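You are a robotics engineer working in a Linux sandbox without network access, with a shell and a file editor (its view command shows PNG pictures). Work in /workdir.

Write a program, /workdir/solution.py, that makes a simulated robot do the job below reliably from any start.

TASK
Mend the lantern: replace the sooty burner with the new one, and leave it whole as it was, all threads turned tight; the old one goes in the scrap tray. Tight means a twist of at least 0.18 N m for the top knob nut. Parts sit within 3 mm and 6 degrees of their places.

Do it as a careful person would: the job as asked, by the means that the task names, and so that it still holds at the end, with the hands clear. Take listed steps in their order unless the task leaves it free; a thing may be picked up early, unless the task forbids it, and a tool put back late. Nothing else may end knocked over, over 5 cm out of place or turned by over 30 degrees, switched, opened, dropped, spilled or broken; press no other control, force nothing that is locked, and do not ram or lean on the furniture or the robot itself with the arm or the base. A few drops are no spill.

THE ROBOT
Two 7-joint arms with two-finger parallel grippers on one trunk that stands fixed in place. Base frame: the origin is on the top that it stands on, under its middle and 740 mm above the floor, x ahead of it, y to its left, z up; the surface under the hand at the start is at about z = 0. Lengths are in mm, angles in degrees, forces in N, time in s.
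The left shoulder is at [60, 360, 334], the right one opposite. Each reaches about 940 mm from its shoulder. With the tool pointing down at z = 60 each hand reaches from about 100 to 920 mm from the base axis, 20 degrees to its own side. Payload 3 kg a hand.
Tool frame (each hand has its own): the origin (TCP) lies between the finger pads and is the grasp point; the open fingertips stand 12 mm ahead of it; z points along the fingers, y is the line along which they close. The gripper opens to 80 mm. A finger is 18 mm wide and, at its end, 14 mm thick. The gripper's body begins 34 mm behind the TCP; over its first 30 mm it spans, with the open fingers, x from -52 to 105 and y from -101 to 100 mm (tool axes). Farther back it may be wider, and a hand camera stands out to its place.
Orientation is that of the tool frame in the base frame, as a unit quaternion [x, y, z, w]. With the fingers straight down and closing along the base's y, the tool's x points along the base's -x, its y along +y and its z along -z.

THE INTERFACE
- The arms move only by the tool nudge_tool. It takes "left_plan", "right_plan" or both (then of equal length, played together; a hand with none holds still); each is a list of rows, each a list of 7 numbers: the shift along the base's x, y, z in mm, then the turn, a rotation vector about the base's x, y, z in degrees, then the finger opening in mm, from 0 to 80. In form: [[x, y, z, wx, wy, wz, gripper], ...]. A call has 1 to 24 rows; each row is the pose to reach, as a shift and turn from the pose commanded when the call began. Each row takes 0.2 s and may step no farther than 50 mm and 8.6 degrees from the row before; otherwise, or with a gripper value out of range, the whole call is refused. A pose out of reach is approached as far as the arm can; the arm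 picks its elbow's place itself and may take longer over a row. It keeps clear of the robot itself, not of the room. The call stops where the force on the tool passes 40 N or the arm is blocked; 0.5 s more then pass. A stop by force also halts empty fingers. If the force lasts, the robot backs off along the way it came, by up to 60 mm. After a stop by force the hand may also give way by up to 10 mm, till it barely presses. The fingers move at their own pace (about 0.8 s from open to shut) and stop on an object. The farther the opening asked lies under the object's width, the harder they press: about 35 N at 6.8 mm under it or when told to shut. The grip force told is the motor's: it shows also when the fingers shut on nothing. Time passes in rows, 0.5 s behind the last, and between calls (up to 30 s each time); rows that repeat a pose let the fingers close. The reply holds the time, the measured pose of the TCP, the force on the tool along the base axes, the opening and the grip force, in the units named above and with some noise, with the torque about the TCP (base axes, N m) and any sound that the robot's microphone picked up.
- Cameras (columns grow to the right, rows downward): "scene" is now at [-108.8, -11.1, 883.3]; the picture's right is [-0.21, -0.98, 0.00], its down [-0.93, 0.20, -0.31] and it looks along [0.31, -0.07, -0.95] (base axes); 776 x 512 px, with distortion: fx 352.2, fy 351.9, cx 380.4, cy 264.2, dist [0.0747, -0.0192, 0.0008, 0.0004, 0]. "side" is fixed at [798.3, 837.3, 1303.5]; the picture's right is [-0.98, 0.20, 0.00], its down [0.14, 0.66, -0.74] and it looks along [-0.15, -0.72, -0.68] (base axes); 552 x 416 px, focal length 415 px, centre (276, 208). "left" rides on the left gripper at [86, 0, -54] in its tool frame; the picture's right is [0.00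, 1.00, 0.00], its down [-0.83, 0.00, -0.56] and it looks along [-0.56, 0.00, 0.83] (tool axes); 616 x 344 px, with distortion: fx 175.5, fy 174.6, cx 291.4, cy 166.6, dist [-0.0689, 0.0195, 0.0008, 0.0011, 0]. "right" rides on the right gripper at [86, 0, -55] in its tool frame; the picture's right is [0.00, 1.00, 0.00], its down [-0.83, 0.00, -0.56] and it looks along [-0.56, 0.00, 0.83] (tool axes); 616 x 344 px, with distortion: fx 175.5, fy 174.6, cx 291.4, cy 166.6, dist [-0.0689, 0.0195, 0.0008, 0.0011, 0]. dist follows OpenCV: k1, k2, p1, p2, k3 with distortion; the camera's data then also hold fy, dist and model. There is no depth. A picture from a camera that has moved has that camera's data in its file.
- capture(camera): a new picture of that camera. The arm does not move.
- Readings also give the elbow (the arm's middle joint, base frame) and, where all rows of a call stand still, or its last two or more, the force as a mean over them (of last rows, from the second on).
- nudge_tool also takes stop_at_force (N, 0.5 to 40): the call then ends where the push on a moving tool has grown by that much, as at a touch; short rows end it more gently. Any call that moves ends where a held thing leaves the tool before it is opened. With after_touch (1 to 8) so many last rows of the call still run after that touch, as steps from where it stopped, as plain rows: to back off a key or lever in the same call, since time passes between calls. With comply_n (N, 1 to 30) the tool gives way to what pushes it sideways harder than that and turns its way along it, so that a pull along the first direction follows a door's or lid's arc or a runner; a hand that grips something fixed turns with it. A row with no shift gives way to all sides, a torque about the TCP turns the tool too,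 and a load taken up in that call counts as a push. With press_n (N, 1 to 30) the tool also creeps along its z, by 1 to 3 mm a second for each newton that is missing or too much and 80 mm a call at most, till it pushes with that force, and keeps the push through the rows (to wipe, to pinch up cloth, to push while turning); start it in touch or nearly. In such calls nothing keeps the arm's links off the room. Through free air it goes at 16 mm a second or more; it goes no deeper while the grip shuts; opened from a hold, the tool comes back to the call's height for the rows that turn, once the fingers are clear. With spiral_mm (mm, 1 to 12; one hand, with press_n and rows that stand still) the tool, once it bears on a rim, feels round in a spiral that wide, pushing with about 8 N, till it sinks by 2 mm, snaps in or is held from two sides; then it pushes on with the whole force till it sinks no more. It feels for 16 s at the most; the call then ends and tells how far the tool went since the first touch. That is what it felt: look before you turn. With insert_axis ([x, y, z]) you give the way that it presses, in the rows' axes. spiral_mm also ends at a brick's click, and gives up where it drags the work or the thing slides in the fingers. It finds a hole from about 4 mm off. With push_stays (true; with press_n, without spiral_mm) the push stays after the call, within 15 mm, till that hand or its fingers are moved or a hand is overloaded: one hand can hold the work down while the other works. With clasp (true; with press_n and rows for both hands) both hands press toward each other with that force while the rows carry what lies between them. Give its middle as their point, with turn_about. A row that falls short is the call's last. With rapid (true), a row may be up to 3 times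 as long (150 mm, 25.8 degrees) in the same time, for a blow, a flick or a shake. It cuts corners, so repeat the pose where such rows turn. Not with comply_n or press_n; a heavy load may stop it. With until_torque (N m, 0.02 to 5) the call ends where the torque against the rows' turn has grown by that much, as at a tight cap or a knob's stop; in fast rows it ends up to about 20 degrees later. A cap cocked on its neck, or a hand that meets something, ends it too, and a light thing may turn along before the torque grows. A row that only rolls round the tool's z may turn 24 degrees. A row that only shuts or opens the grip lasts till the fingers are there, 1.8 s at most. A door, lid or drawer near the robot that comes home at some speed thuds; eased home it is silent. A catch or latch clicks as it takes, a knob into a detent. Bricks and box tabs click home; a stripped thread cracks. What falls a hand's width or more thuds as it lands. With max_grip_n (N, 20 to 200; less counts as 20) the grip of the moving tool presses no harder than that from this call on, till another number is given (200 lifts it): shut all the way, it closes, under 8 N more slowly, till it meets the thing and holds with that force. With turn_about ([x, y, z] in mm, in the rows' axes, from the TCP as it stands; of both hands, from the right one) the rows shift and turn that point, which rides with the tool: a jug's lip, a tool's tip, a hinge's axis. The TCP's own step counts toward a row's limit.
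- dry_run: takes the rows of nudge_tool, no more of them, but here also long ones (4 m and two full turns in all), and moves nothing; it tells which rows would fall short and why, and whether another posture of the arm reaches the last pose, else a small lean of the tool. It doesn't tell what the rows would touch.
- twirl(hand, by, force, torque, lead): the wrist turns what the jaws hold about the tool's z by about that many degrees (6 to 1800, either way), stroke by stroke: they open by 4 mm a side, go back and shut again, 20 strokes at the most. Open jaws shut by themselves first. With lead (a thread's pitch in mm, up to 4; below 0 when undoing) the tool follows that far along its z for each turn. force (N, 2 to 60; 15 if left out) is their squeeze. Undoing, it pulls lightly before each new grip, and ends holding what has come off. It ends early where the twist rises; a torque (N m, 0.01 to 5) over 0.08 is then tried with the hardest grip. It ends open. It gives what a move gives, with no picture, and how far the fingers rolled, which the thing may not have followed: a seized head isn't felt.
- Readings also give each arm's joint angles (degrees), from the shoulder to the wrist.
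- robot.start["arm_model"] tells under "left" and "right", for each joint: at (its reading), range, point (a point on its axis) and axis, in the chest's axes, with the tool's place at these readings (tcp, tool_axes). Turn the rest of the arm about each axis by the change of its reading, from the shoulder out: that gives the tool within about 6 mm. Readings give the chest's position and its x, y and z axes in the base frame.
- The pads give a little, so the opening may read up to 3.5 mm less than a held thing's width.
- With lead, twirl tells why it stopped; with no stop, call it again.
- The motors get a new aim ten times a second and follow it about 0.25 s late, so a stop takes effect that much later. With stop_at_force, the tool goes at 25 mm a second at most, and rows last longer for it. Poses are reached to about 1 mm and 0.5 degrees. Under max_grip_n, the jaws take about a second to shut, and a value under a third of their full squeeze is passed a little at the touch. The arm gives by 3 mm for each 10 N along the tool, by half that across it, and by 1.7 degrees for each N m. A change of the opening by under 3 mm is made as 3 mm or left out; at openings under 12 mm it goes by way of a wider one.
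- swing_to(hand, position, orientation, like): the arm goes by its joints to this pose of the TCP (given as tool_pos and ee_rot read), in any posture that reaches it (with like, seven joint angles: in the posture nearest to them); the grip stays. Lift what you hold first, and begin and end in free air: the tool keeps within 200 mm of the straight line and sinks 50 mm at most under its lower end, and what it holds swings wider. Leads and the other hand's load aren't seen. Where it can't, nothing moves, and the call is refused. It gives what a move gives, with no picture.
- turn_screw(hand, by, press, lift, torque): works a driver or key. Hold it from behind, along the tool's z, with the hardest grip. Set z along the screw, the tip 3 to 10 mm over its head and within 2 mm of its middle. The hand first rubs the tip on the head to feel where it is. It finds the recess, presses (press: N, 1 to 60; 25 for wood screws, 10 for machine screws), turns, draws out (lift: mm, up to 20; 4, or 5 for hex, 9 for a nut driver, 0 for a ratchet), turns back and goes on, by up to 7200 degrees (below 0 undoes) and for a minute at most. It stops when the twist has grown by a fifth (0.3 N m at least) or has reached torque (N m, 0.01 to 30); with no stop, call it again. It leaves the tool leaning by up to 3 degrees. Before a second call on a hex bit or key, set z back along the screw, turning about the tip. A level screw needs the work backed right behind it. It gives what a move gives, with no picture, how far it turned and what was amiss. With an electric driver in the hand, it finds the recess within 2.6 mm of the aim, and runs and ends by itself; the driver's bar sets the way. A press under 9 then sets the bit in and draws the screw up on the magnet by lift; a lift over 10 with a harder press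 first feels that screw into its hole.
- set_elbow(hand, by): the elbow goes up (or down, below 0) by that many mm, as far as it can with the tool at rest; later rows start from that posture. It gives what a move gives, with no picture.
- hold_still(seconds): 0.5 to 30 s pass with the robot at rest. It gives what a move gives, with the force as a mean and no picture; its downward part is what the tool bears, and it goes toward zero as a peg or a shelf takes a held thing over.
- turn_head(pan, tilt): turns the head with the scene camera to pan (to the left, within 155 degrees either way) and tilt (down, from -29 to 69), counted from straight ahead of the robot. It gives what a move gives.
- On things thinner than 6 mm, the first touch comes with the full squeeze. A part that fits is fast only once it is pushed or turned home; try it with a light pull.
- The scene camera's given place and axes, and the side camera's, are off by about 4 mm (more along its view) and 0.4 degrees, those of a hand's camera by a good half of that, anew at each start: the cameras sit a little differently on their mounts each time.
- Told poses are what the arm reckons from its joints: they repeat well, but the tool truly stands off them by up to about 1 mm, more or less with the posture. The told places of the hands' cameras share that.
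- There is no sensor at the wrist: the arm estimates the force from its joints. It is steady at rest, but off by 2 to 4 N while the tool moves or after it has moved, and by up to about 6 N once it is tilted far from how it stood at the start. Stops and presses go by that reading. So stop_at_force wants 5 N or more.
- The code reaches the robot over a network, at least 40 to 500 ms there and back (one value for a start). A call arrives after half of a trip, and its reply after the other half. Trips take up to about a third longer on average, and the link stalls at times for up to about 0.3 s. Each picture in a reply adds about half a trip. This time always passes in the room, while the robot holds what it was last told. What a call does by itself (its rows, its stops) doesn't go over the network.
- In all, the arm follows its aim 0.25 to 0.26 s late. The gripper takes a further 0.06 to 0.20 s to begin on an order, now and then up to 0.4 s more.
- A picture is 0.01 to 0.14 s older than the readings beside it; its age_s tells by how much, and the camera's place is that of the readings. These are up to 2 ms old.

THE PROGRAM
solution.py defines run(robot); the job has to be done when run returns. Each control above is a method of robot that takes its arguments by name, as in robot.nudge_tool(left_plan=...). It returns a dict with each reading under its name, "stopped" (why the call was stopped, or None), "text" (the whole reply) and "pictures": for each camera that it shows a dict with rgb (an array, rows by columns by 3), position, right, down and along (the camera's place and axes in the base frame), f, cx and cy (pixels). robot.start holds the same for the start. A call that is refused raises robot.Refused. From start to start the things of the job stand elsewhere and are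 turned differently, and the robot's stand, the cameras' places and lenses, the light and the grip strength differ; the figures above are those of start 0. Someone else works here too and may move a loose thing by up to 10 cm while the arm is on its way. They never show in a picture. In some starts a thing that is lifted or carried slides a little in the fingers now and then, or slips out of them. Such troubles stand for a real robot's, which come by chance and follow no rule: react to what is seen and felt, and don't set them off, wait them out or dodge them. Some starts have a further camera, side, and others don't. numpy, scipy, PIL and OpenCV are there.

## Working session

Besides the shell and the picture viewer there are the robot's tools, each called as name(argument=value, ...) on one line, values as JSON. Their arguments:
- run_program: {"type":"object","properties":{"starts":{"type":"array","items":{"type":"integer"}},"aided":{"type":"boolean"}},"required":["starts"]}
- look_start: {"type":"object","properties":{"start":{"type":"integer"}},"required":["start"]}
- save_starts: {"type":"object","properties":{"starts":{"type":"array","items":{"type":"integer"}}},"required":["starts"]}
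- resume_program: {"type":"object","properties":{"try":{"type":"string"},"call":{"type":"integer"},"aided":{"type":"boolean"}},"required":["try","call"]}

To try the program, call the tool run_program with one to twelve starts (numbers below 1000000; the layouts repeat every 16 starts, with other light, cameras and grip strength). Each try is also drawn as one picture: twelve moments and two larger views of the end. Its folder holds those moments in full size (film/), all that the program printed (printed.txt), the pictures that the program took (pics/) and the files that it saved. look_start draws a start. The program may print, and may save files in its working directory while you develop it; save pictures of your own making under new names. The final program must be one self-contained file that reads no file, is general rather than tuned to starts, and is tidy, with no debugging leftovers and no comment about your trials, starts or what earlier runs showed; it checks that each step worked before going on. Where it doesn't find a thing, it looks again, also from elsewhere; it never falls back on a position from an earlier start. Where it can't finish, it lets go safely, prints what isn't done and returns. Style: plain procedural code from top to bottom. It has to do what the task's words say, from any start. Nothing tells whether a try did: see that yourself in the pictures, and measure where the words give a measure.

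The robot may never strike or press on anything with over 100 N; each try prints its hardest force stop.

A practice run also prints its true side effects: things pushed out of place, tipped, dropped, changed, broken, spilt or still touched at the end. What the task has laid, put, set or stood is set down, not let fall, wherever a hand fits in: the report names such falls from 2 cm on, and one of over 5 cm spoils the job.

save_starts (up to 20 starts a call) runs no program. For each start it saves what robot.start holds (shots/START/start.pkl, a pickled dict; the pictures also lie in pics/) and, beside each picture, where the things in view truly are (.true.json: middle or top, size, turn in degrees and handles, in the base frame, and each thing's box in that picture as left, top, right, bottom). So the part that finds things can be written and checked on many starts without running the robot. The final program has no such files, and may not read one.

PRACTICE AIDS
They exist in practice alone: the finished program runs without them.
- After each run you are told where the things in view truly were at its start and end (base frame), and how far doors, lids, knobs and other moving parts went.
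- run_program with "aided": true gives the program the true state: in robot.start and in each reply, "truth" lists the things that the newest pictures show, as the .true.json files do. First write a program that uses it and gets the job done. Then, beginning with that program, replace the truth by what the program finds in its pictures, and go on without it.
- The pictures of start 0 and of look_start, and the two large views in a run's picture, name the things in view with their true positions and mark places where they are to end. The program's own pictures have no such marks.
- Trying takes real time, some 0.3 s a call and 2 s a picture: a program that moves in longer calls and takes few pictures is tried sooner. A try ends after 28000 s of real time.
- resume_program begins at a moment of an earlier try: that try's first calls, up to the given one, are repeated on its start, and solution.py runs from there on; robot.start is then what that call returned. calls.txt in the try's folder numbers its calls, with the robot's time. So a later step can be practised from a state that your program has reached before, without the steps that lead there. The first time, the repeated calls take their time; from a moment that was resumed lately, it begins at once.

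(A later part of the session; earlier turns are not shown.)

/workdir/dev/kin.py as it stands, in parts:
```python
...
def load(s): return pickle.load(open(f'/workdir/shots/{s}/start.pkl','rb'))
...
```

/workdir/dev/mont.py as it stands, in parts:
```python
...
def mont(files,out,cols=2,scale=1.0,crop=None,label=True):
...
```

run_program(starts=[1,2,7], aided=true)

```text
start 1: the program ran to its end; ended at 215 s after 114 calls; force stops 0; side effects: none; picture: runs/022_start1/film.png
truly, at the start (base frame, mm): hire lantern tank middle [164.0, -171.0, 99.0], turned -125.0 degrees; burner middle [195.0, -345.0, 21.0], turned -171.0 degrees; lantern shade middle [165.0, -170.0, 175.0], turned -125.0 degrees; top knob nut middle [165.0, -170.0, 200.0], turned -125.0 degrees; sooty burner middle [165.0, -170.0, 87.0], turned -125.0 degrees; scrap tray top [229.0, 334.0, 4.0], turned -98.0 degrees; lantern leaflet middle [440.0, 58.0, 133.0], turned -82.0 degrees; teal t-shirt middle [621.0, -416.0, 37.0], its own corners (two of the hem, then the upper outer ends) [[542.0, -420.0, 6.0], [614.0, -412.0, 6.0], [670.0, -514.0, 6.0], [566.0, -339.0, 6.0]], the middle of its top edge [705.0, -438.0, 10.0], 21% lying open; washing basket middle [618.0, -425.0, 40.0], turned -90.0 degrees; spare part stand middle [230.0, -383.0, 11.0], turned -115.0 degrees
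truly, at the end (base frame, mm): hire lantern tank middle [164.0, -171.0, 99.0], turned -124.0 degrees; burner middle [221.0, -59.0, 12.0], turned -108.0 degrees; lantern globe middle [164.0, -170.0, 110.0], turned -124.0 degrees; heat shield middle [164.0, -171.0, 154.0], turned -124.0 degrees; slotted chimney middle [165.0, -171.0, 161.0], turned -122.0 degrees; lantern shade middle [40.0, 141.0, 15.0], turned -139.0 degrees; top knob nut middle [300.0, -100.0, 11.0], turned 9.0 degrees; sooty burner middle [164.0, -170.0, 87.0], turned -124.0 degrees; scrap tray top [229.0, 334.0, 4.0], turned -98.0 degrees; spare part stand middle [230.0, -383.0, 11.0], turned -115.0 degrees; lantern leaflet middle [440.0, 58.0, 133.0], turned -82.0 degrees
 
> park shade
  #92 dry: right hand would fall short: row 4 (row 4: the arm would meet the robot's body; short by 27.0 mm and 0.0 degrees; no clear posture reaches the last pose from here; it does with the tool turned by [3.0
  #94 t185 nudge r n13 [ 40.1 140.5  85.9] h-150 t30 g38.8 F[ 0  1 -2] Tz-0.18 q[ 17  63  69 122 -40  59  81]  
      held shade [ -0.1  -0.5 -31.9] tilt 0
  #96 t186 nudge r n2 [ 40.4 140.6  45.7] h-150 t30 g38.8 F[ 2  2 -1] Tz-0.05 q[ 20  66  64 121 -44  56  81]  
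  #97 t188 nudge r n8 [ 40.2 141.1  31. ] h-150 t30 g38.8 F[0 1 0] Tz-0.07 q[ 21  67  62 120 -44  55  81] {'stop_at_force': 6} ['stopped in row 8 (right hand): the force on the tool changed by as much as was asked; the commanded pose now l']
  #98 t189 nudge r n1 [ 40.2 141.1  31. ] h-150 t30 g62.9 F[ 0  1 -1] Tz-0.05 q[ 21  67  62 120 -44  55  81]  
  #99 t190 nudge r n3 [ 40.4 140.7  86.8] h-150 t30 g62.9 F[-1  2 -2] Tz-0.08 q[ 17  62  69 122 -40  59  81]  
> rest right
  #101 t194 nudge r n8 [ 40.5 140.3 330.3] h-170 t30 g62.9 F[-2  0  0] Tz-0.26 q[ -4  51 100 124 -21  68 100]  
  #102 t196 swing r n0 [579.5  -2.1 581.1] h168 t4 g62.9 F[ 0  2 -1] Tz-0.14 q[-53  35 103  96  -8  58  54]  
  #103 t199 swing r n0 [ 641.8 -523.   891.2] h-178 t-69 g62.9 F[-1 -1  0] Tz-0.15 q[-102   23  107   67    0   49   11]  
  #104 t202 swing r n0 [ 520.5 -548.2 1071.8] h174 t-94 g62.9 F[ 0 -1 -1] Tz0.09 q[-111   13  107   48   -2   42  -19]  
> take chimney
  #105 t204 swing l n0 [547.9 -72.6 733.6] h149 t-39 g52.1 F[1 1 2] Tz-0.21 q[-36   9  83  75   5  59  21]  
  #106 t206 swing l n0 [ 163.6 -171.3  329.9] h165 t30 g52.1 F[2 0 3] Tz-0.20 q[  4  26  76 108   2  78  65]  
  #108 t208 nudge l n2 [ 163.7 -171.2  245.3] h165 t30 g72.8 F[ 1 -1  1] Tz-0.01 q[  9  32  69 114  -3  68  66]  
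  #110 t209 nudge l n1 [ 164.1 -170.7  245.2] h165 t30 g72.8 F[1 1 2] Tz0.07 q[  9  32  69 114  -3  68  65]  
  #111 t210 nudge l n2 [ 164.5 -171.1  196.9] h165 t30 g72.8 F[2 0 2] Tz-0.09 q[ 13  36  64 116  -6  62  65]  
  #112 t211 nudge l n6 [ 164.  -171.1  169. ] h165 t30 g72.8 F[2 0 1] Tz0.03 q[ 15  38  61 117  -8  60  65] {'stop_at_force': 6} 
  #113 t213 nudge l n1 [ 164.  -171.2  169. ] h165 t30 g47.4 F[2 0 1] Tz0.02 q[ 15  38  61 117  -8  59  65]  
  #114 t215 nudge l n6 [ 164.5 -170.8  246. ] h165 t30 g40.9 F[1 2 4] Tz-0.14 q[ 10  32  68 114  -3  68  65]  ['stopped in row 6 (left hand): the held thing left the tool; the commanded pose is now the measured one']
Not done: Dropped('chimney')
cpu 12

start 2: the program ran to its end; ended at 820 s after 531 calls; force stops 1, the hardest at 40 N; side effects: lp shade is still touched; picture: runs/022_start2/film.png
truly, at the start (base frame, mm): hire lantern tank middle [127.0, -193.0, 99.0], turned -62.0 degrees; burner middle [193.0, -412.0, 18.0], turned -150.0 degrees; gauze mantle middle [126.0, -192.0, 117.0], turned -62.0 degrees; lantern globe middle [126.0, -192.0, 110.0], turned -62.0 degrees; heat shield middle [126.0, -192.0, 153.0], turned -62.0 degrees; lantern shade middle [126.0, -192.0, 175.0], turned -62.0 degrees; top knob nut middle [126.0, -192.0, 200.0], turned -62.0 degrees; sooty burner middle [126.0, -192.0, 87.0], turned -62.0 degrees; scrap tray top [250.0, 214.0, 4.0], turned -114.0 degrees; lantern leaflet middle [425.0, -141.0, 133.0], turned -87.0 degrees
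truly, at the end (base frame, mm): hire lantern tank middle [127.0, -194.0, 99.0], turned -61.0 degrees; burner middle [126.0, -193.0, 87.0], turned -40.0 degrees; gauze mantle middle [127.0, -194.0, 117.0], turned -67.0 degrees; lantern globe middle [125.0, -193.0, 110.0], turned -62.0 degrees; heat shield middle [126.0, -193.0, 154.0], turned -61.0 degrees; slotted chimney middle [126.0, -193.0, 161.0], turned -59.0 degrees; lantern shade middle [130.0, -195.0, 230.0], turned -67.0 degrees; top knob nut middle [260.0, -121.0, 11.0], turned 132.0 degrees; sooty burner middle [253.0, 210.0, 16.0], turned -140.0 degrees; scrap tray top [250.0, 214.0, 4.0], turned -114.0 degrees; lantern leaflet middle [425.0, -141.0, 133.0], turned -87.0 degrees; spare part stand middle [208.0, -480.0, 11.0], turned -111.0 degrees
8  35  60  54] {'stop_at_force': 6} ['stops so far: 1, the hardest at 40 N', 'stopped in row 3 (left hand): the force on the tool changed by as much as was asked; the commanded pose now li']
      TRUTH gauze mantle [ 126. -192.  117.] -> [ 125. -196.  118.] tilt 1 yaw -66.0
  #524 t810 nudge l n5 [ 126.1 -197.3  208.8] h-180 t29 g36.7 F[0 2 0] Tz0.21 q[ 81  16  -6 118  35  60  54] {'stop_at_force': 6} ['stops so far: 1, the hardest at 40 N', 'stopped in row 2 (left hand): the force on the tool changed by as much as was asked; the commanded pose now li']
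  #525 t812 nudge l n3 [ 127.3 -197.1  211.7] h-180 t30 g36.7 F[-2  2  0] Tz0.20 q[ 81  16  -6 117  35  61  54]  ['stops so far: 1, the hardest at 40 N']
      TRUTH heat shield [ 123. -194.  155.] -> [ 127. -196.  154.] tilt 1 yaw -60.0
      TRUTH slotted chimney [ 123. -194.  162.] -> [ 127. -196.  161.] tilt 1 yaw -59.0
  #526 t813 nudge l n6 [ 127.2 -196.5  208.6] h-180 t30 g36.7 F[-1  2  1] Tz0.25 q[ 80  16  -5 117  35  61  54] {'stop_at_force': 6} ['stops so far: 1, the hardest at 40 N', 'stopped in row 3 (left hand): the force on the tool changed by as much as was asked; the commanded pose now li']
  #527 t814 nudge l n5 [ 127.6 -197.2  208.7] h-180 t30 g36.7 F[-2  2  1] Tz0.28 q[ 80  16  -5 117  35  61  54] {'stop_at_force': 6} ['stops so far: 1, the hardest at 40 N', 'stopped in row 2 (left hand): the force on the tool changed by as much as was asked; the commanded pose now li']
      TRUTH lantern globe [ 124. -192.  111.] -> [ 126. -196.  111.] tilt 1 yaw -61.0
  #528 t816 nudge l n3 [ 128.9 -195.3  211.6] h-180 t30 g36.7 F[-3  2  1] Tz0.22 q[ 80  15  -5 118  35  61  54]  ['stops so far: 1, the hardest at 40 N']
  #529 t817 nudge l n6 [ 128.2 -195.   208.5] h-180 t30 g36.7 F[-4  1  1] Tz0.13 q[ 80  16  -5 118  35  60  54] {'stop_at_force': 6} ['stops so far: 1, the hardest at 40 N', 'stopped in row 3 (left hand): the force on the tool changed by as much as was asked; the commanded pose now li']
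  #530 t818 nudge l n5 [ 127.9 -194.6  208.2] h-180 t30 g36.7 F[-4  1  0] Tz0.15 q[ 80  16  -5 118  35  60  54] {'stop_at_force': 6} ['stops so far: 1, the hardest at 40 N', 'stopped in row 2 (left hand): the force on the tool changed by as much as was asked; the commanded pose now li']
  #531 t820 nudge l n3 [ 129.7 -195.1  245.8] h-180 t30 g36.7 F[-1  0 -1] Tz0.03 q[ 79  12  -5 116  33  64  56]  ['stops so far: 1, the hardest at 40 N']
Not done: Trouble('the shade does not go down to its seat')
cpu 24

start 7: the program ran to its end; ended at 417 s after 257 calls; force stops 1, the hardest at 40 N; side effects: none; picture: runs/022_start7/film.png
truly, at the start (base frame, mm): hire lantern tank middle [204.0, 44.0, 99.0], turned -130.0 degrees; burner middle [175.0, -282.0, 12.0], turned 107.0 degrees; gauze mantle middle [205.0, 44.0, 117.0], turned -130.0 degrees; lantern globe middle [205.0, 44.0, 110.0], turned -130.0 degrees; lantern shade middle [205.0, 44.0, 175.0], turned -130.0 degrees; top knob nut middle [205.0, 44.0, 200.0], turned -130.0 degrees; sooty burner middle [205.0, 44.0, 87.0], turned -130.0 degrees; scrap tray top [240.0, 319.0, 4.0], turned -90.0 degrees; lantern leaflet middle [454.0, 15.0, 133.0], turned -79.0 degrees; scrap tray middle [240.0, 319.0, 15.0], turned -90.0 degrees
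truly, at the end (base frame, mm): hire lantern tank middle [205.0, 43.0, 99.0], turned -129.0 degrees; burner middle [205.0, 44.0, 87.0], turned 39.0 degrees; gauze mantle middle [206.0, 44.0, 117.0], turned -108.0 degrees; lantern globe middle [205.0, 43.0, 110.0], turned -128.0 degrees; heat shield middle [409.0, -405.0, 9.0], turned -127.0 degrees; slotted chimney middle [239.0, -81.0, 12.0], turned -174.0 degrees; lantern shade middle [40.0, 139.0, 15.0], turned 116.0 degrees; top knob nut middle [341.0, 319.0, 11.0], turned -104.0 degrees; sooty burner middle [249.0, 317.0, 16.0], turned -85.0 degrees; scrap tray top [240.0, 319.0, 4.0], turned -90.0 degrees; spare part stand middle [245.0, -303.0, 11.0], turned -118.0 degrees; teal t-shirt middle [621.0, -416.0, 37.0], its own corners (two of the hem, then the upper outer ends) [[542.0, -420.0, 6.0], [614.0, -412.0, 6.0], [670.0, -514.0, 6.0], [566.0, -339.0, 6.0]], the middle of its top edge [705.0, -438.0, 10.0], 21% lying open; washing basket middle [618.0, -425.0, 40.0], turned -90.0 degrees; lantern leaflet middle [454.0, 15.0, 133.0], turned -79.0 degrees
  ['stops so far: 1, the hardest at 40 N']
  #239 t386 nudge l n3 [160.9 200.7 103.1] h165 t50 g57.5 F[ 0  0 -3] Tz-0.30 q[ -3   0  44 164  22  64   8]  ['stops so far: 1, the hardest at 40 N']
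> thread globe
  #241 t389 nudge l n10 [254.5  30.7 278. ] h165 t50 g57.5 F[ 0  0 -2] Tz-0.23 q[  0   3  47 127  22  96  26]  ['stops so far: 1, the hardest at 40 N']
      held globe [  0.5   1.3 -63. ] tilt 0
  #244 t391 nudge l n2 [204.3  41.6 278.9] h165 t50 g57.5 F[ 1 -2 -3] Tz-0.56 q[  2  -7  48 134  29  96  23]  ['stops so far: 1, the hardest at 40 N']
  #245 t392 nudge l n1 [205.3  43.  265.6] h165 t50 g57.5 F[ 1 -1 -2] Tz-0.44 q[  2  -6  48 135  29  94  23]  ['stops so far: 1, the hardest at 40 N']
  #246 t398 nudge l n24 [204.8  43.  148.7] h165 t50 g57.5 F[ 1  0 -2] Tz-0.26 q[  2  15  49 140  19  72  27] {'stop_at_force': 6} ['stops so far: 1, the hardest at 40 N']
  #247 t399 nudge l n3 [204.2  42.9 138.1] h165 t50 g57.5 F[1 0 0] Tz-0.31 q[  2  17  49 140  18  71  27] {'stop_at_force': 6} ['stops so far: 1, the hardest at 40 N', 'stopped in row 3 (left hand): the force on the tool changed by as much as was asked; the commanded pose now li']
  #248 t400 nudge l n1 [204.2  42.9 138. ] h165 t50 g79.4 F[1 0 0] Tz-0.29 q[  2  17  49 140  18  71  27]  ['stops so far: 1, the hardest at 40 N']
  #249 t402 nudge l n6 [204.8  43.2 278. ] h165 t50 g79.4 F[ 0  0 -2] Tz-0.19 q[ -1  -8  50 135  30  96  22]  ['stops so far: 1, the hardest at 40 N']
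> take shield
  #250 t404 nudge l n2 [204.3  42.9 330.3] h165 t50 g50.9 F[ 0 -1 -4] Tz-0.37 q[  0 -13  47 131  31 105  22]  ['stops so far: 1, the hardest at 40 N']
  #251 t410 swing l n0 [ 319.4 -400.   330.1] h-100 t30 g45.6 F[0 0 0] Tz-0.18 q[  26   56   67   76  -46   50 -191]  ['stops so far: 1, the hardest at 40 N']
  #253 t412 nudge l n7 [ 318.7 -400.4   76.1] h-100 t30 g45.6 F[ 0  0 -2] Tz-0.17 q[  32   75   53   76  -58   30 -189]  ['stops so far: 1, the hardest at 40 N']
      TRUTH heat shield [ 319. -400.    9.] -> [ 344. -401.    9.] tilt 0 yaw -128.0
      TRUTH heat shield [ 344. -401.    9.] -> [ 369. -403.    9.] tilt 0 yaw -128.0
      TRUTH heat shield [ 369. -403.    9.] -> [ 376. -403.    9.] tilt 0 yaw -128.0
  #256 t417 nudge l n18 [ 369.  -402.9   75.4] h-45 t30 g45.6 F[0 0 0] Tz-0.10 q[  48   66   31   68  -68   35 -117]  ['stops so far: 1, the hardest at 40 N']
      TRUTH heat shield [ 376. -403.    9.] -> [ 409. -405.    9.] tilt 0 yaw -127.0
Not done: Trouble('the arm found no clear way')
cpu 22
```

```bash
cd /workdir; cat > dev/show.sh <<'E'
#!/bin/bash
# show.sh RUN from to [width]
awk -v a=$2 -v b=$3 '{ if (match($0,/^  #[0-9]+/)) n=substr($0,4,RLENGTH-3)+0; if (n>=a && n<=b) print }' /workdir/runs/$1*/printed.txt | sed -E "s/'stops so far: [0-9]+, the hardest at [0-9]+ N',? ?//; s/\{'stop_at_force': ([0-9]+)\}/saf\1/; s/'stopped in row ([0-9]+) \([a-z]+ hand\): the force on the tool changed by[^']*'/STOP\1/; s/ +/ /g; s/\[\]//; s/\[ /[/g; s/nudge //" | cut -c1-${4:-150}
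E
chmod +x dev/show.sh; grep -m1 "as far along" runs/022_start1/printed.txt | cut -c100-600; dev/show.sh 022_start1 34 91 110 | sed -n '1,12p;28,70p'; for s in 2 7; do grep -m1 -B4 -A2 "stops so far" runs/022_start$s/printed.txt | cut -c1-400; done
```

```text
79  13] {'stop_at_force': 6} ["stopped in row 8 (right hand): the force on the tool changed by as much as was asked; the commanded pose now lies on the row's line, as far along as the tool got"]
 #34 t62 l n2 [164. -171.2 245.1] h-2 t-0 g49.9 F[2 0 0] Tz0.08 q[0 39 86 123 -44 62 -73] 
 #36 t64 l n1 [164.1 -170. 244.9] h-2 t-0 g49.9 F[2 0 0] Tz0.06 q[0 39 86 123 -44 62 -73] 
 #37 t64 l n1 [164. -170. 236.] h-2 t-0 g49.9 F[2 0 1] Tz0.14 q[0 39 85 124 -45 61 -72] 
 #38 t66 l n6 [164.4 -170.2 207.8] h-2 t-0 g49.9 F[1 1 2] Tz0.08 q[3 40 81 125 -47 58 -71] saf6 
 #39 t68 l n1 [164.4 -170.5 207.7] h-2 t-0 g27.9 F[1 1 2] Tz0.08 q[3 40 80 124 -47 58 -71] 
 #40 t71 l n8 [164.3 -170.5 207.3] h48 t-1 g27.9 F[2 6 22] Tz-0.01 q[7 29 75 126 -37 51 -28] {'press_n': 20} 
 #41 t72 l n5 [164.4 -170.4 208.2] h-2 t-0 g40.0 F[0 0 2] Tz-0.04 q[4 39 80 124 -47 58 -72] 
 #42 t76 l n9 [164. -170.3 208.7] h160 t-0 g27.9 F[1 -1 0] Tz-0.12 q[24 14 55 128 -16 45 71] 
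 #43 t78 l n10 [164.4 -169.9 209. ] h-2 t-0 g40.0 F[3 0 1] Tz-0.11 q[3 38 80 125 -46 57 -72] 
 #44 t82 l n9 [163.9 -170.4 209.7] h172 t-0 g27.9 F[1 -1 2] Tz0.06 q[27 13 53 128 -16 45 82] 
 #45 t84 l n10 [164.1 -170.5 209.2] h-2 t0 g40.0 F[0 1 1] Tz0.07 q[4 38 80 125 -46 58 -72] 
 #46 t87 l n9 [164.2 -170.5 209.8] h172 t-0 g27.9 F[2 2 2] Tz0.05 q[27 13 53 128 -16 45 82] 
 #61 t131 l n10 [164. -170.1 213.8] h-3 t-0 g40.0 F[2 0 1] Tz-0.01 q[4 36 80 125 -43 57 -74] 
 #62 t134 l n9 [163.8 -170.3 214.3] h172 t-0 g27.9 F[3 1 0] Tz-0.14 q[27 12 52 128 -14 46 81] 
 #63 t137 l n10 [164.6 -170. 213.1] h-2 t-0 g39.7 F[1 1 2] Tz-0.20 q[4 36 80 125 -44 57 -74] 
 #64 t140 l n9 [164.3 -170.5 214. ] h173 t-0 g27.9 F[2 1 4] Tz0.06 q[28 12 51 127 -14 46 81] 
 #65 t143 l n10 [164.2 -170.5 213.9] h-2 t-0 g40.0 F[2 1 1] Tz-0.04 q[4 36 80 125 -43 57 -74] 
 #66 t146 l n9 [164. -170.2 214.1] h172 t-0 g27.9 F[1 1 1] Tz0.05 q[28 12 52 128 -14 46 81] 
 #67 t147 hold_ l n0 [164.2 -170.2 214.1] h172 t-0 g27.9 F[1 1 1] Tz0.05 q[28 12 52 128 -14 46 80] 
 #68 t148 l n3 [164.3 -170.1 221.2] h172 t-0 g27.9 F[0 0 -1] Tz-0.10 q[27 11 52 127 -12 46 80] saf7 
 TRUTH top knob nut [164. -171. 204.] -> [165. -170. 213.] tilt 0 yaw 16.0
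 #69 t150 hold_ l n0 [164.1 -170. 221.1] h172 t-0 g27.9 F[0 0 -1] Tz-0.10 q[27 11 52 127 -12 46 80] 
 #70 t151 l n2 [163.6 -170.1 244.9] h172 t-0 g27.9 F[1 2 1] Tz-0.13 q[26 8 54 126 -9 49 77] 
> park nut
 #72 t154 l n9 [299. -100.5 72.3] h165 t-0 g27.9 F[2 1 1] Tz0.07 q[26 28 33 132 -32 29 70] 
 held nut [0. 0.5 -18.3] tilt 0
 #74 t155 l n2 [299. -100.3 31.8] h165 t-0 g27.9 F[2 0 0] Tz0.10 q[30 33 28 130 -38 25 74] 
 #75 t157 l n8 [299.7 -100.1 18.1] h165 t-0 g27.9 F[1 -1 2] Tz0.09 q[32 35 26 129 -39 24 75] saf6 [STOP8]
 #76 t158 l n1 [299.7 -100.1 18.1] h165 t-0 g52.1 F[1 -1 1] Tz0.07 q[32 35 26 129 -39 24 75] 
 #77 t159 l n3 [299. -99.8 72.9] h165 t-0 g52.1 F[2 0 1] Tz0.00 q[26 27 33 132 -32 28 70] 
> rest left
 #79 t162 l n7 [299.5 -100.1 330.5] h165 t-0 g52.1 F[1 1 2] Tz0.02 q[14 -7 47 124 6 60 43] 
 #80 t164 swing l n0 [537.8 -87.8 716.8] h148 t-48 g52.1 F[1 0 0] Tz-0.05 q[-30 -4 70 83 1 51 13] 
 #81 t167 swing l n0 [497.7 162.1 1100.2] h165 t-98 g52.1 F[0 0 1] Tz0.14 q[-78 -4 95 42 1 40 -20] 
> take shade
 #82 t169 swing r n0 [583.3 -223.2 587.3] h-162 t-16 g44.3 F[-1 1 0] Tz-0.17 q[-82 45 117 100 -16 76 21] 
 #83 t172 swing r n0 [163.6 -171.8 329.9] h-130 t30 g44.3 F[0 0 -2] Tz-0.13 q[-53 76 126 151 -26 110 59] 
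 #85 t174 r n2 [163.6 -170. 245.5] h-130 t30 g63.5 F[-2 2 -2] Tz-0.02 q[-56 76 114 159 -38 102 57] 
 #87 t174 r n1 [163.6 -170. 245.5] h-130 t30 g63.5 F[-2 2 -2] Tz-0.02 q[-56 76 114 159 -38 102 57] 
 #88 t175 r n1 [164.4 -169.9 218.6] h-130 t30 g63.5 F[1 2 -1] Tz-0.08 q[-56 74 110 160 -42 99 56] 
 #89 t177 r n6 [164.7 -170.6 190.7] h-130 t30 g63.5 F[-1 2 0] Tz-0.06 q[-55 74 104 162 -46 96 55] saf6 
 #90 t180 r n1 [164.6 -170.4 191.2] h-130 t30 g38.8 F[0 0 4] Tz-0.23 q[-55 74 105 162 -46 96 56] 
 #91 t181 r n4 [164.5 -170. 245.4] h-130 t30 g38.8 F[0 0 -2] Tz-0.27 q[-55 76 114 159 -38 102 57] 
> park shade
  #487 t762 nudge l n5 [ 125.2 -193.1  207.8] h-180 t30 g36.7 F[-2  0  0] Tz0.13 q[ 86  15 -11 118  37  60  53] {'stop_at_force': 6} ['stopped in row 2 (left hand): the force on the tool changed by as much as was asked; the commanded pose now li']
  #488 t764 nudge l n3 [ 124.4 -194.6  211.1] h-180 t30 g36.7 F[ 0  2 -1] Tz0.10 q[ 86  15 -11 118  37  61  53]  
      TRUTH heat shield [ 129. -195.  154.] -> [ 125. -194.  154.] tilt 0 yaw -61.0
      TRUTH slotted chimney [ 129. -195.  161.] -> [ 125. -194.  161.] tilt 0 yaw -60.0
  #489 t765 nudge l n5 [ 125.2 -194.2  208.3] h-180 t30 g36.7 F[ 1  2 -1] Tz0.12 q[ 86  15 -11 118  37  61  53] {'stop_at_force': 6} ['stops so far: 1, the hardest at 40 N', 'stopped in row 3 (left hand): the force on the tool passed its limit at 40 N (the readings are from after the ']
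  #490 t766 nudge l n5 [ 125.3 -194.6  208. ] h-180 t30 g36.7 F[0 3 0] Tz0.16 q[ 86  16 -10 118  37  61  53] {'stop_at_force': 6} ['stops so far: 1, the hardest at 40 N', 'stopped in row 2 (left hand): the force on the tool changed by as much as was asked; the commanded pose now li']
  #491 t768 nudge l n3 [ 125.9 -194.4  211.1] h-180 t30 g36.7 F[-1  3  0] Tz0.13 q[ 85  15 -10 118  37  61  53]  ['stops so far: 1, the hardest at 40 N']
  #95 t181 nudge r n13 [ 71.  121.5 245.8] h-128 t30 g39.4 F[ 0 -1  2] Tz0.06 q[ 34  15  51 118   6  78  33]  
  #96 t184 nudge r n8 [ 39.4 139.6  85.7] h-150 t30 g39.4 F[-1 -2 -1] Tz-0.02 q[ 44  32  41 125   4  48  50]  
      held shade [ -0.4  -0.6 -31.7] tilt 0
  #98 t185 nudge r n2 [ 39.6 139.4  45.4] h-150 t30 g39.4 F[-1  2  3] Tz0.02 q[ 47  38  38 124   2  44  51]  
  #99 t187 nudge r n8 [ 40.2 139.4  31.2] h-150 t30 g39.4 F[-1  0  2] Tz-0.07 q[ 48  40  37 123   1  43  51] {'stop_at_force': 6} ['stops so far: 1, the hardest at 40 N', 'stopped in row 7 (right hand): the force on the tool passed its limit at 40 N (the readings are from after the']
  #100 t188 nudge r n1 [ 40.1 139.4  31.1] h-150 t30 g63.4 F[-1  0  2] Tz-0.07 q[ 48  40  37 123   1  43  51]  ['stops so far: 1, the hardest at 40 N']
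  #101 t189 nudge r n3 [ 39.8 139.   86.8] h-150 t30 g63.4 F[1 0 1] Tz0.01 q[ 44  32  41 125   5  48  50]  ['stops so far: 1, the hardest at 40 N']
```

```bash
cd /workdir; grep -n "^>" runs/022_start2/printed.txt | tr '\n' ' ' | sed 's/> //g'; echo; n=$(grep -n "> take shade" runs/022_start2/printed.txt | tail -1 | cut -d: -f1); sed -n "$n,+40p" runs/022_start2/printed.txt | sed -E "s/'stops so far: [0-9]+, the hardest at [0-9]+ N',? ?//; s/\{'stop_at_force': ([0-9]+)\}/saf\1/; s/'stopped in row ([0-9]+) \([a-z]+ hand\): the force on the tool changed by[^']*'/STOP\1/; s/ +/ /g; s/\[\]//; s/\[ /[/g; s/nudge //; s/ q\[[^]]*\]//" | cut -c1-130; grep -h "held " runs/022_start[27]/printed.txt | tr -s ' ' | tr '\n' ';'
```

```text
1:rest right 5:rest left 12:relay burner 27:reserve mantle 28:reserve globe 29:rest right 33:unscrew 45 99:park nut 106:take shade 113:park shade 124:take chimney 134:park chimney 141:take shield 148:park shield 157:take globe 165:park globe 172:take mantle 179:park mantle 186:take sooty burner 193:scrap sooty burner 202:take burner 213:thread burner 225:take mantle 232:thread mantle 246:take globe 255:thread globe 264:take shield 274:thread shield 289:take chimney 296:thread chimney 304:take shade 315:thread shade 
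> take shade
 #326 t552 l n2 [126.7 -191.3 330.5] h-170 t30 g63.2 F[-1 0 -2] Tz0.10 
 #327 t555 swing l n0 [466.6 -52.8 310.8] h-163 t15 g63.2 F[-1 -1 0] Tz0.19 
 #328 t558 swing l n0 [647.3 250.5 437. ] h-155 t-9 g63.2 F[0 -1 0] Tz0.09 
 #329 t561 swing l n0 [420.4 319.8 330. ] h135 t30 g63.2 F[-1 -1 1] Tz0.02 
 #331 t563 l n7 [419.3 320.8 85.5] h135 t30 g63.2 F[-1 -1 0] Tz0.30 
 #333 t564 l n1 [419.1 320.2 85.4] h135 t30 g63.2 F[-1 -1 0] Tz0.34 
 #334 t565 l n1 [419.5 319.9 58. ] h135 t30 g63.2 F[0 0 1] Tz0.20 
 #335 t567 l n6 [419.4 320.4 30.3] h135 t30 g63.2 F[0 -1 0] Tz0.13 saf6 
 #336 t569 l n1 [419.6 320.2 31.3] h135 t30 g36.7 F[-2 -1 4] Tz0.07 
 #337 t570 l n3 [419.7 320. 70.6] h135 t30 g36.7 F[-1 -1 -1] Tz-0.08 
> thread shade
 #338 t573 l n7 [419. 319.8 329.8] h135 t30 g36.7 F[-1 0 0] Tz0.13 
 #339 t575 swing l n0 [496.4 156.1 408.1] h128 t17 g36.7 F[0 1 -1] Tz0.00 
 #340 t578 swing l n0 [221.8 -193.1 329.6] h180 t30 g36.7 F[0 1 0] Tz0.32 
 #342 t580 l n2 [221.1 -192.8 245.7] h-180 t30 g36.7 F[-1 -1 0] Tz0.14 
 held shade [-0.1 -0.2 -31.7] tilt 0
 #345 t582 l n4 [125.9 -192.5 246. ] h-180 t30 g36.7 F[-2 0 -1] Tz0.12 
 #346 t583 l n1 [126.1 -193. 234.9] h-180 t30 g36.7 F[-1 0 -1] Tz0.22 
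 #347 t585 l n10 [126.2 -193.2 208.1] h-180 t30 g36.7 F[0 0 1] Tz0.37 saf6 [STOP8]
 #348 t586 l n5 [126.1 -193.2 208.1] h-180 t30 g36.7 F[0 0 2] Tz0.39 saf6 [STOP2]
 #349 t588 l n3 [126.7 -192.1 211. ] h-180 t30 g36.7 F[-3 -1 0] Tz0.22 
 #350 t589 l n5 [126.9 -192.8 208. ] h-180 t30 g36.7 F[-3 -1 1] Tz0.16 saf6 [STOP3]
 #351 t590 l n5 [126.9 -192.8 207.9] h-180 t30 g36.7 F[-3 -1 1] Tz0.11 saf6 [STOP2]
 #352 t592 l n3 [127.5 -191.4 211.3] h-180 t30 g36.7 F[-3 -2 -1] Tz0.05 
 #353 t593 l n5 [126.9 -191.1 208.2] h-180 t30 g36.7 F[-3 -3 1] Tz0.14 saf6 [STOP3]
 #354 t594 l n5 [127. -191.1 208.2] h-180 t30 g36.7 F[-4 -2 2] Tz0.23 saf6 [STOP2]
 #355 t595 l n3 [126.7 -190.8 210.8] h-180 t30 g36.7 F[-2 -3 -1] Tz0.14 
 #356 t597 l n5 [126.7 -191.5 208.1] h-180 t30 g36.7 F[-2 -1 1] Tz0.18 saf6 [STOP3]
 #357 t598 l n5 [126.7 -191.5 208.1] h-180 t30 g36.7 F[-2 0 1] Tz0.20 saf6 [STOP2]
 #358 t599 l n3 [124.9 -192. 210.9] h-180 t30 g36.7 F[1 0 0] Tz0.15 
 #359 t600 l n5 [124.7 -191.8 208.2] h-180 t30 g36.7 F[2 -1 1] Tz0.21 saf6 [STOP3]
 #360 t602 l n5 [124.7 -192.3 208.2] h-180 t30 g36.7 F[1 -1 1] Tz0.17 saf6 [STOP2]
 #361 t603 l n3 [124.4 -193.6 211.2] h180 t30 g36.7 F[0 1 0] Tz0.10 
 #362 t604 l n5 [125.3 -193.8 208. ] h180 t30 g36.7 F[0 1 1] Tz0.11 saf6 [STOP3]
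 #363 t606 l n5 [124.9 -193.7 208. ] h-180 t30 g36.7 F[1 1 0] Tz0.06 saf6 [STOP2]
 #364 t607 l n3 [125.4 -194. 211.3] h180 t30 g36.7 F[-1 1 -2] Tz0.06 
 #365 t608 l n5 [126.6 -193.6 208.1] h180 t30 g36.7 F[-2 2 -1] Tz0.24 saf6 [STOP3]
 #366 t609 l n5 [126.6 -193.9 208.2] h180 t30 g36.7 F[-2 3 -1] Tz0.23 saf6 [STOP2]
 #367 t611 l n3 [128.4 -194. 211. ] h180 t30 g36.7 F[-4 2 0] Tz0.12 
 #368 t612 l n5 [128.1 -194.1 208.4] h180 t30 g36.7 F[-3 2 0] Tz0.15 saf6 [STOP3]
 held nut [ -0.8 0.2 -18.3] tilt 0; held shade [ -0.4 -0.6 -32.4] tilt 1; held chimney [ -1. 0.7 -19.8] tilt 0; held shield [ -0.3 -0.6 -20.8] tilt 0; held globe [ -0.8 -0.3 -63.6] tilt 0; held mantle [ 0.9 0.8 -26.6] tilt 0; held burner [ -2.7 -1.1 -28.1] tilt 0; held mantle [ 0.3 0.3 -27.1] tilt 0; held globe [ 0.8 -0.1 -62.7] tilt 0; held shield [ -0.2 0.7 -20.3] tilt 0; held chimney [ -0.4 -0.9 -21.3] tilt 0; held shade [ -0.1 -0.2 -31.7] tilt 0; held shade [ -0.2 -0.1 -30.8] tilt 0; held shade [ -0.2 -0.4 -30.6] tilt 0; held nut [ 0.3 -0.2 -18. ] tilt 0; held shade [ -0.4 -0.6 -31.7] tilt 0; held chimney [ -0.5 0.2 -20. ] tilt 0; held shield [ -0.5 0. -20.1] tilt 0; held globe [ 0.6 -0.2 -63.1] tilt 0; held mantle [ 0.3 0. -26.8] tilt 0; held burner [ -2.3 1. -28.4] tilt 0; held mantle [ 0.8 1.9 -26.7] tilt 0; held globe [ 0.5 1.3 -63. ] tilt 0;
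```

```bash
cd /workdir; cat > dev/shots.py <<'E'
import pickle,cv2,numpy as np,glob
def shots(run):
    S=pickle.load(open(glob.glob(f'/workdir/runs/{run}*/shots.pkl')[0],'rb'))
    for s in S:
        p=s['picture']; p['rgb']=cv2.imdecode(p['rgb'],1)
        for k in ('position','right','down','along'): p[k]=np.array(p[k],float)
        s['T']={t['name']:t for t in s['truth'] or []}; s['run']=run
    return S
def lab(s,crop=None,scale=1):
    im=s['picture']['rgb'][:,:,::-1].copy()
    if crop: im=im[crop[1]:crop[3],crop[0]:crop[2]]
    im=cv2.resize(im,None,fx=scale,fy=scale,interpolation=cv2.INTER_CUBIC); cv2.putText(im,'%d %s'%(s['call'],s['label']),(3,13),0,.45,(0,255,0),1); return im
E
cd dev; python3 - <<'E'
from shots import *; from mont import mont
S=[s for s in shots('022_start2') if s['camera']!='scene' and s['label']!='look lantern']
print(len(S)); mont([lab(s,(170,70,430,310),1) for s in S[:42]],'../pics/m.png',7)
E
```

```text
37
```

View /workdir/pics/m.png

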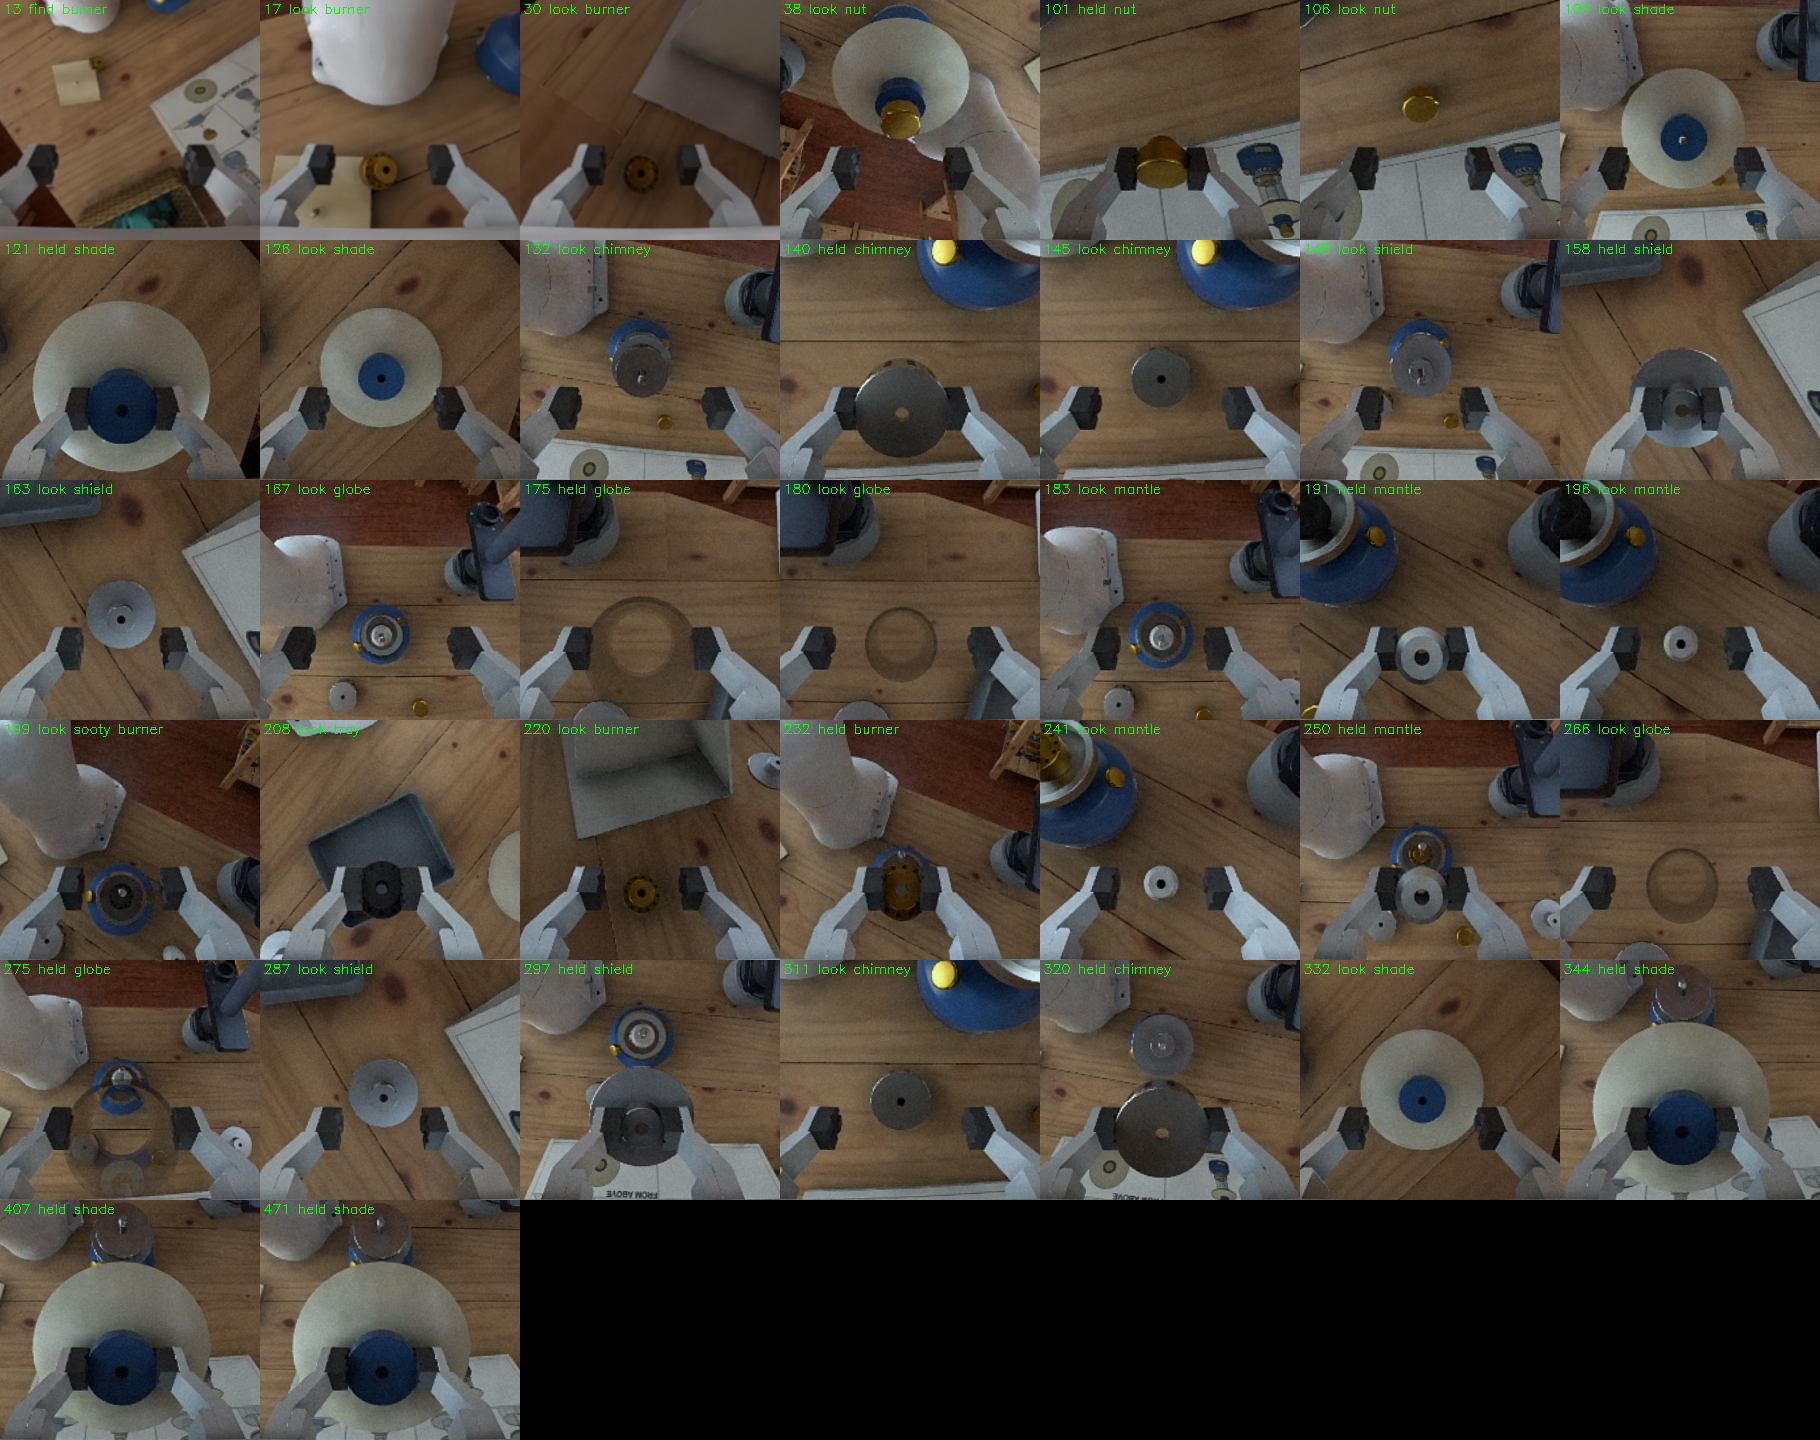

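```bash
cd /workdir; ls runs/022_start2/film; dev/show.sh 022_start2 107 125 130; dev/show.sh 022_start2 318 325 130; cd dev; python3 - <<'E'
from shots import *; from mont import mont
S=shots('022_start2')
for s in S[-2:]:
    for n in ('lantern shade','slotted chimney','heat shield','hire lantern tank'): print(s['T'].get(n))
mont([lab(s,(200,40,400,300),3) for s in S if s['call'] in (109,132,344,471)],'../pics/m.png',4)
E
```

```text
00_0s.png
01_25s.png
02_66s.png
03_101s.png
04_147s.png
05_206s.png
06_257s.png
07_357s.png
08_492s.png
09_609s.png
10_713s.png
11_820s.png
 #108 t223 l n10 [126.3 -193.4 245.8] h-180 t30 g62.9 F[-1 -1 0] Tz0.14 q[65 12 11 117 31 63 59] 
 #110 t224 l n1 [125.7 -192.9 245.7] h-180 t30 g62.9 F[-1 -1 0] Tz0.16 q[65 12 11 117 31 63 59] 
 #111 t225 l n1 [125.9 -192.5 218.7] h-180 t30 g62.9 F[-2 0 1] Tz0.11 q[64 14 11 118 31 60 57] 
 #112 t227 l n6 [126.3 -193. 190.7] h-180 t30 g62.9 F[-2 0 0] Tz0.21 q[64 17 12 119 32 56 56] saf6 
 #113 t229 l n1 [126.5 -192.6 191. ] h-180 t30 g36.7 F[-2 0 0] Tz0.22 q[64 17 12 119 32 56 56] 
 #114 t230 l n4 [125.8 -192.7 245.7] h-180 t30 g36.7 F[-2 -1 -1] Tz0.26 q[64 12 12 117 30 63 59] 
> park shade
 #115 t232 l n3 [126.2 -192.7 330. ] h-160 t30 g36.7 F[-2 0 -2] Tz0.20 q[63 1 12 120 35 61 77] 
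 #116 t235 swing l n0 [195.8 -187.4 299.3] h150 t20 g36.7 F[0 0 0] Tz0.25 q[98 12 -29 110 26 73 27] 
 #117 t237 swing l n0 [254.1 -173.1 359.2] h98 t13 g36.7 F[0 0 0] Tz0.01 q[130 23 -68 98 17 86 -25] 
 #118 t239 swing l n0 [419.4 320.1 330. ] h135 t30 g36.7 F[0 -1 1] Tz0.09 q[124 38 -118 135 10 87 -54] 
 #120 t242 l n7 [420.4 319.6 85.4] h135 t30 g36.7 F[-1 -1 0] Tz-0.04 q[85 33 -66 145 20 51 -47] 
 held shade [-0.4 -0.6 -32.4] tilt 1
 #122 t243 l n2 [420.2 319.9 45.9] h135 t30 g36.7 F[-1 -2 1] Tz0.10 q[77 37 -57 144 25 46 -48] 
 #123 t246 l n8 [420.8 319.8 31.3] h135 t30 g36.7 F[0 -3 5] Tz0.11 q[75 39 -54 143 26 45 -49] saf6 [STOP8]
 #124 t247 l n1 [420.7 319.8 31.2] h135 t30 g62.6 F[0 -2 2] Tz0.19 q[75 39 -54 143 26 45 -49] 
 #125 t248 l n3 [420.5 320.2 87.6] h135 t30 g62.6 F[-1 -2 2] Tz0.02 q[85 31 -67 145 18 50 -46] 
> take chimney
 #318 t541 l n9 [171.4 -184.1 245.3] h-170 t30 g47.6 F[0 0 -2] Tz0.23 q[29 14 43 121 25 56 66] 
 held chimney [-0.4 -0.9 -21.3] tilt 0
 #321 t543 l n2 [126.8 -190.9 245.1] h-170 t30 g47.6 F[0 -1 -1] Tz0.04 q[32 12 45 123 27 53 69] 
 #322 t544 l n2 [126.7 -191.4 224.6] h-170 t30 g47.6 F[-1 0 -1] Tz0.12 q[33 15 44 123 26 50 69] 
 #323 t547 l n12 [126.9 -192.1 169. ] h-170 t30 g47.6 F[-1 -1 0] Tz0.26 q[34 23 44 125 22 43 69] saf6 [STOP12]
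 #324 t549 l n1 [126.8 -191.7 168.9] h-170 t30 g72.4 F[-1 -1 -1] Tz0.19 q[34 22 44 125 22 43 69] 
 #325 t550 l n4 [126.8 -191.4 245.5] h-170 t30 g72.4 F[-1 0 -1] Tz0.11 q[31 13 46 122 26 54 70] 
> take shade
{'name': 'lantern shade', 'centre': [223.0, -193.0, 230.0], 'size': [124.0, 124.0, 30.0], 'yaw': -68.0, 'tilt': 0, 'foot_top_z': [215.0, 245.0]}
{'name': 'slotted chimney', 'centre': [127.0, -193.0, 161.0], 'size': [50.0, 48.0, 23.0], 'yaw': -60.0, 'tilt': 0, 'foot_top_z': [149.0, 172.0]}
{'name': 'heat shield', 'centre': [126.0, -193.0, 154.0], 'size': [66.0, 63.0, 17.0], 'yaw': -61.0, 'tilt': 0, 'foot_top_z': [145.0, 162.0]}
{'name': 'hire lantern tank', 'centre': [126.0, -194.0, 99.0], 'size': [112.0, 110.0, 198.0], 'yaw': -62.0, 'tilt': 0, 'foot_top_z': [0.0, 198.0]}
{'name': 'lantern shade', 'centre': [223.0, -193.0, 230.0], 'size': [124.0, 124.0, 30.0], 'yaw': -68.0, 'tilt': 0, 'foot_top_z': [215.0, 245.0]}
{'name': 'slotted chimney', 'centre': [127.0, -193.0, 161.0], 'size': [50.0, 48.0, 23.0], 'yaw': -60.0, 'tilt': 0, 'foot_top_z': [149.0, 172.0]}
{'name': 'heat shield', 'centre': [126.0, -193.0, 154.0], 'size': [66.0, 63.0, 17.0], 'yaw': -61.0, 'tilt': 0, 'foot_top_z': [145.0, 162.0]}
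{'name': 'hire lantern tank', 'centre': [126.0, -194.0, 99.0], 'size': [112.0, 110.0, 198.0], 'yaw': -62.0, 'tilt': 0, 'foot_top_z': [0.0, 198.0]}
```

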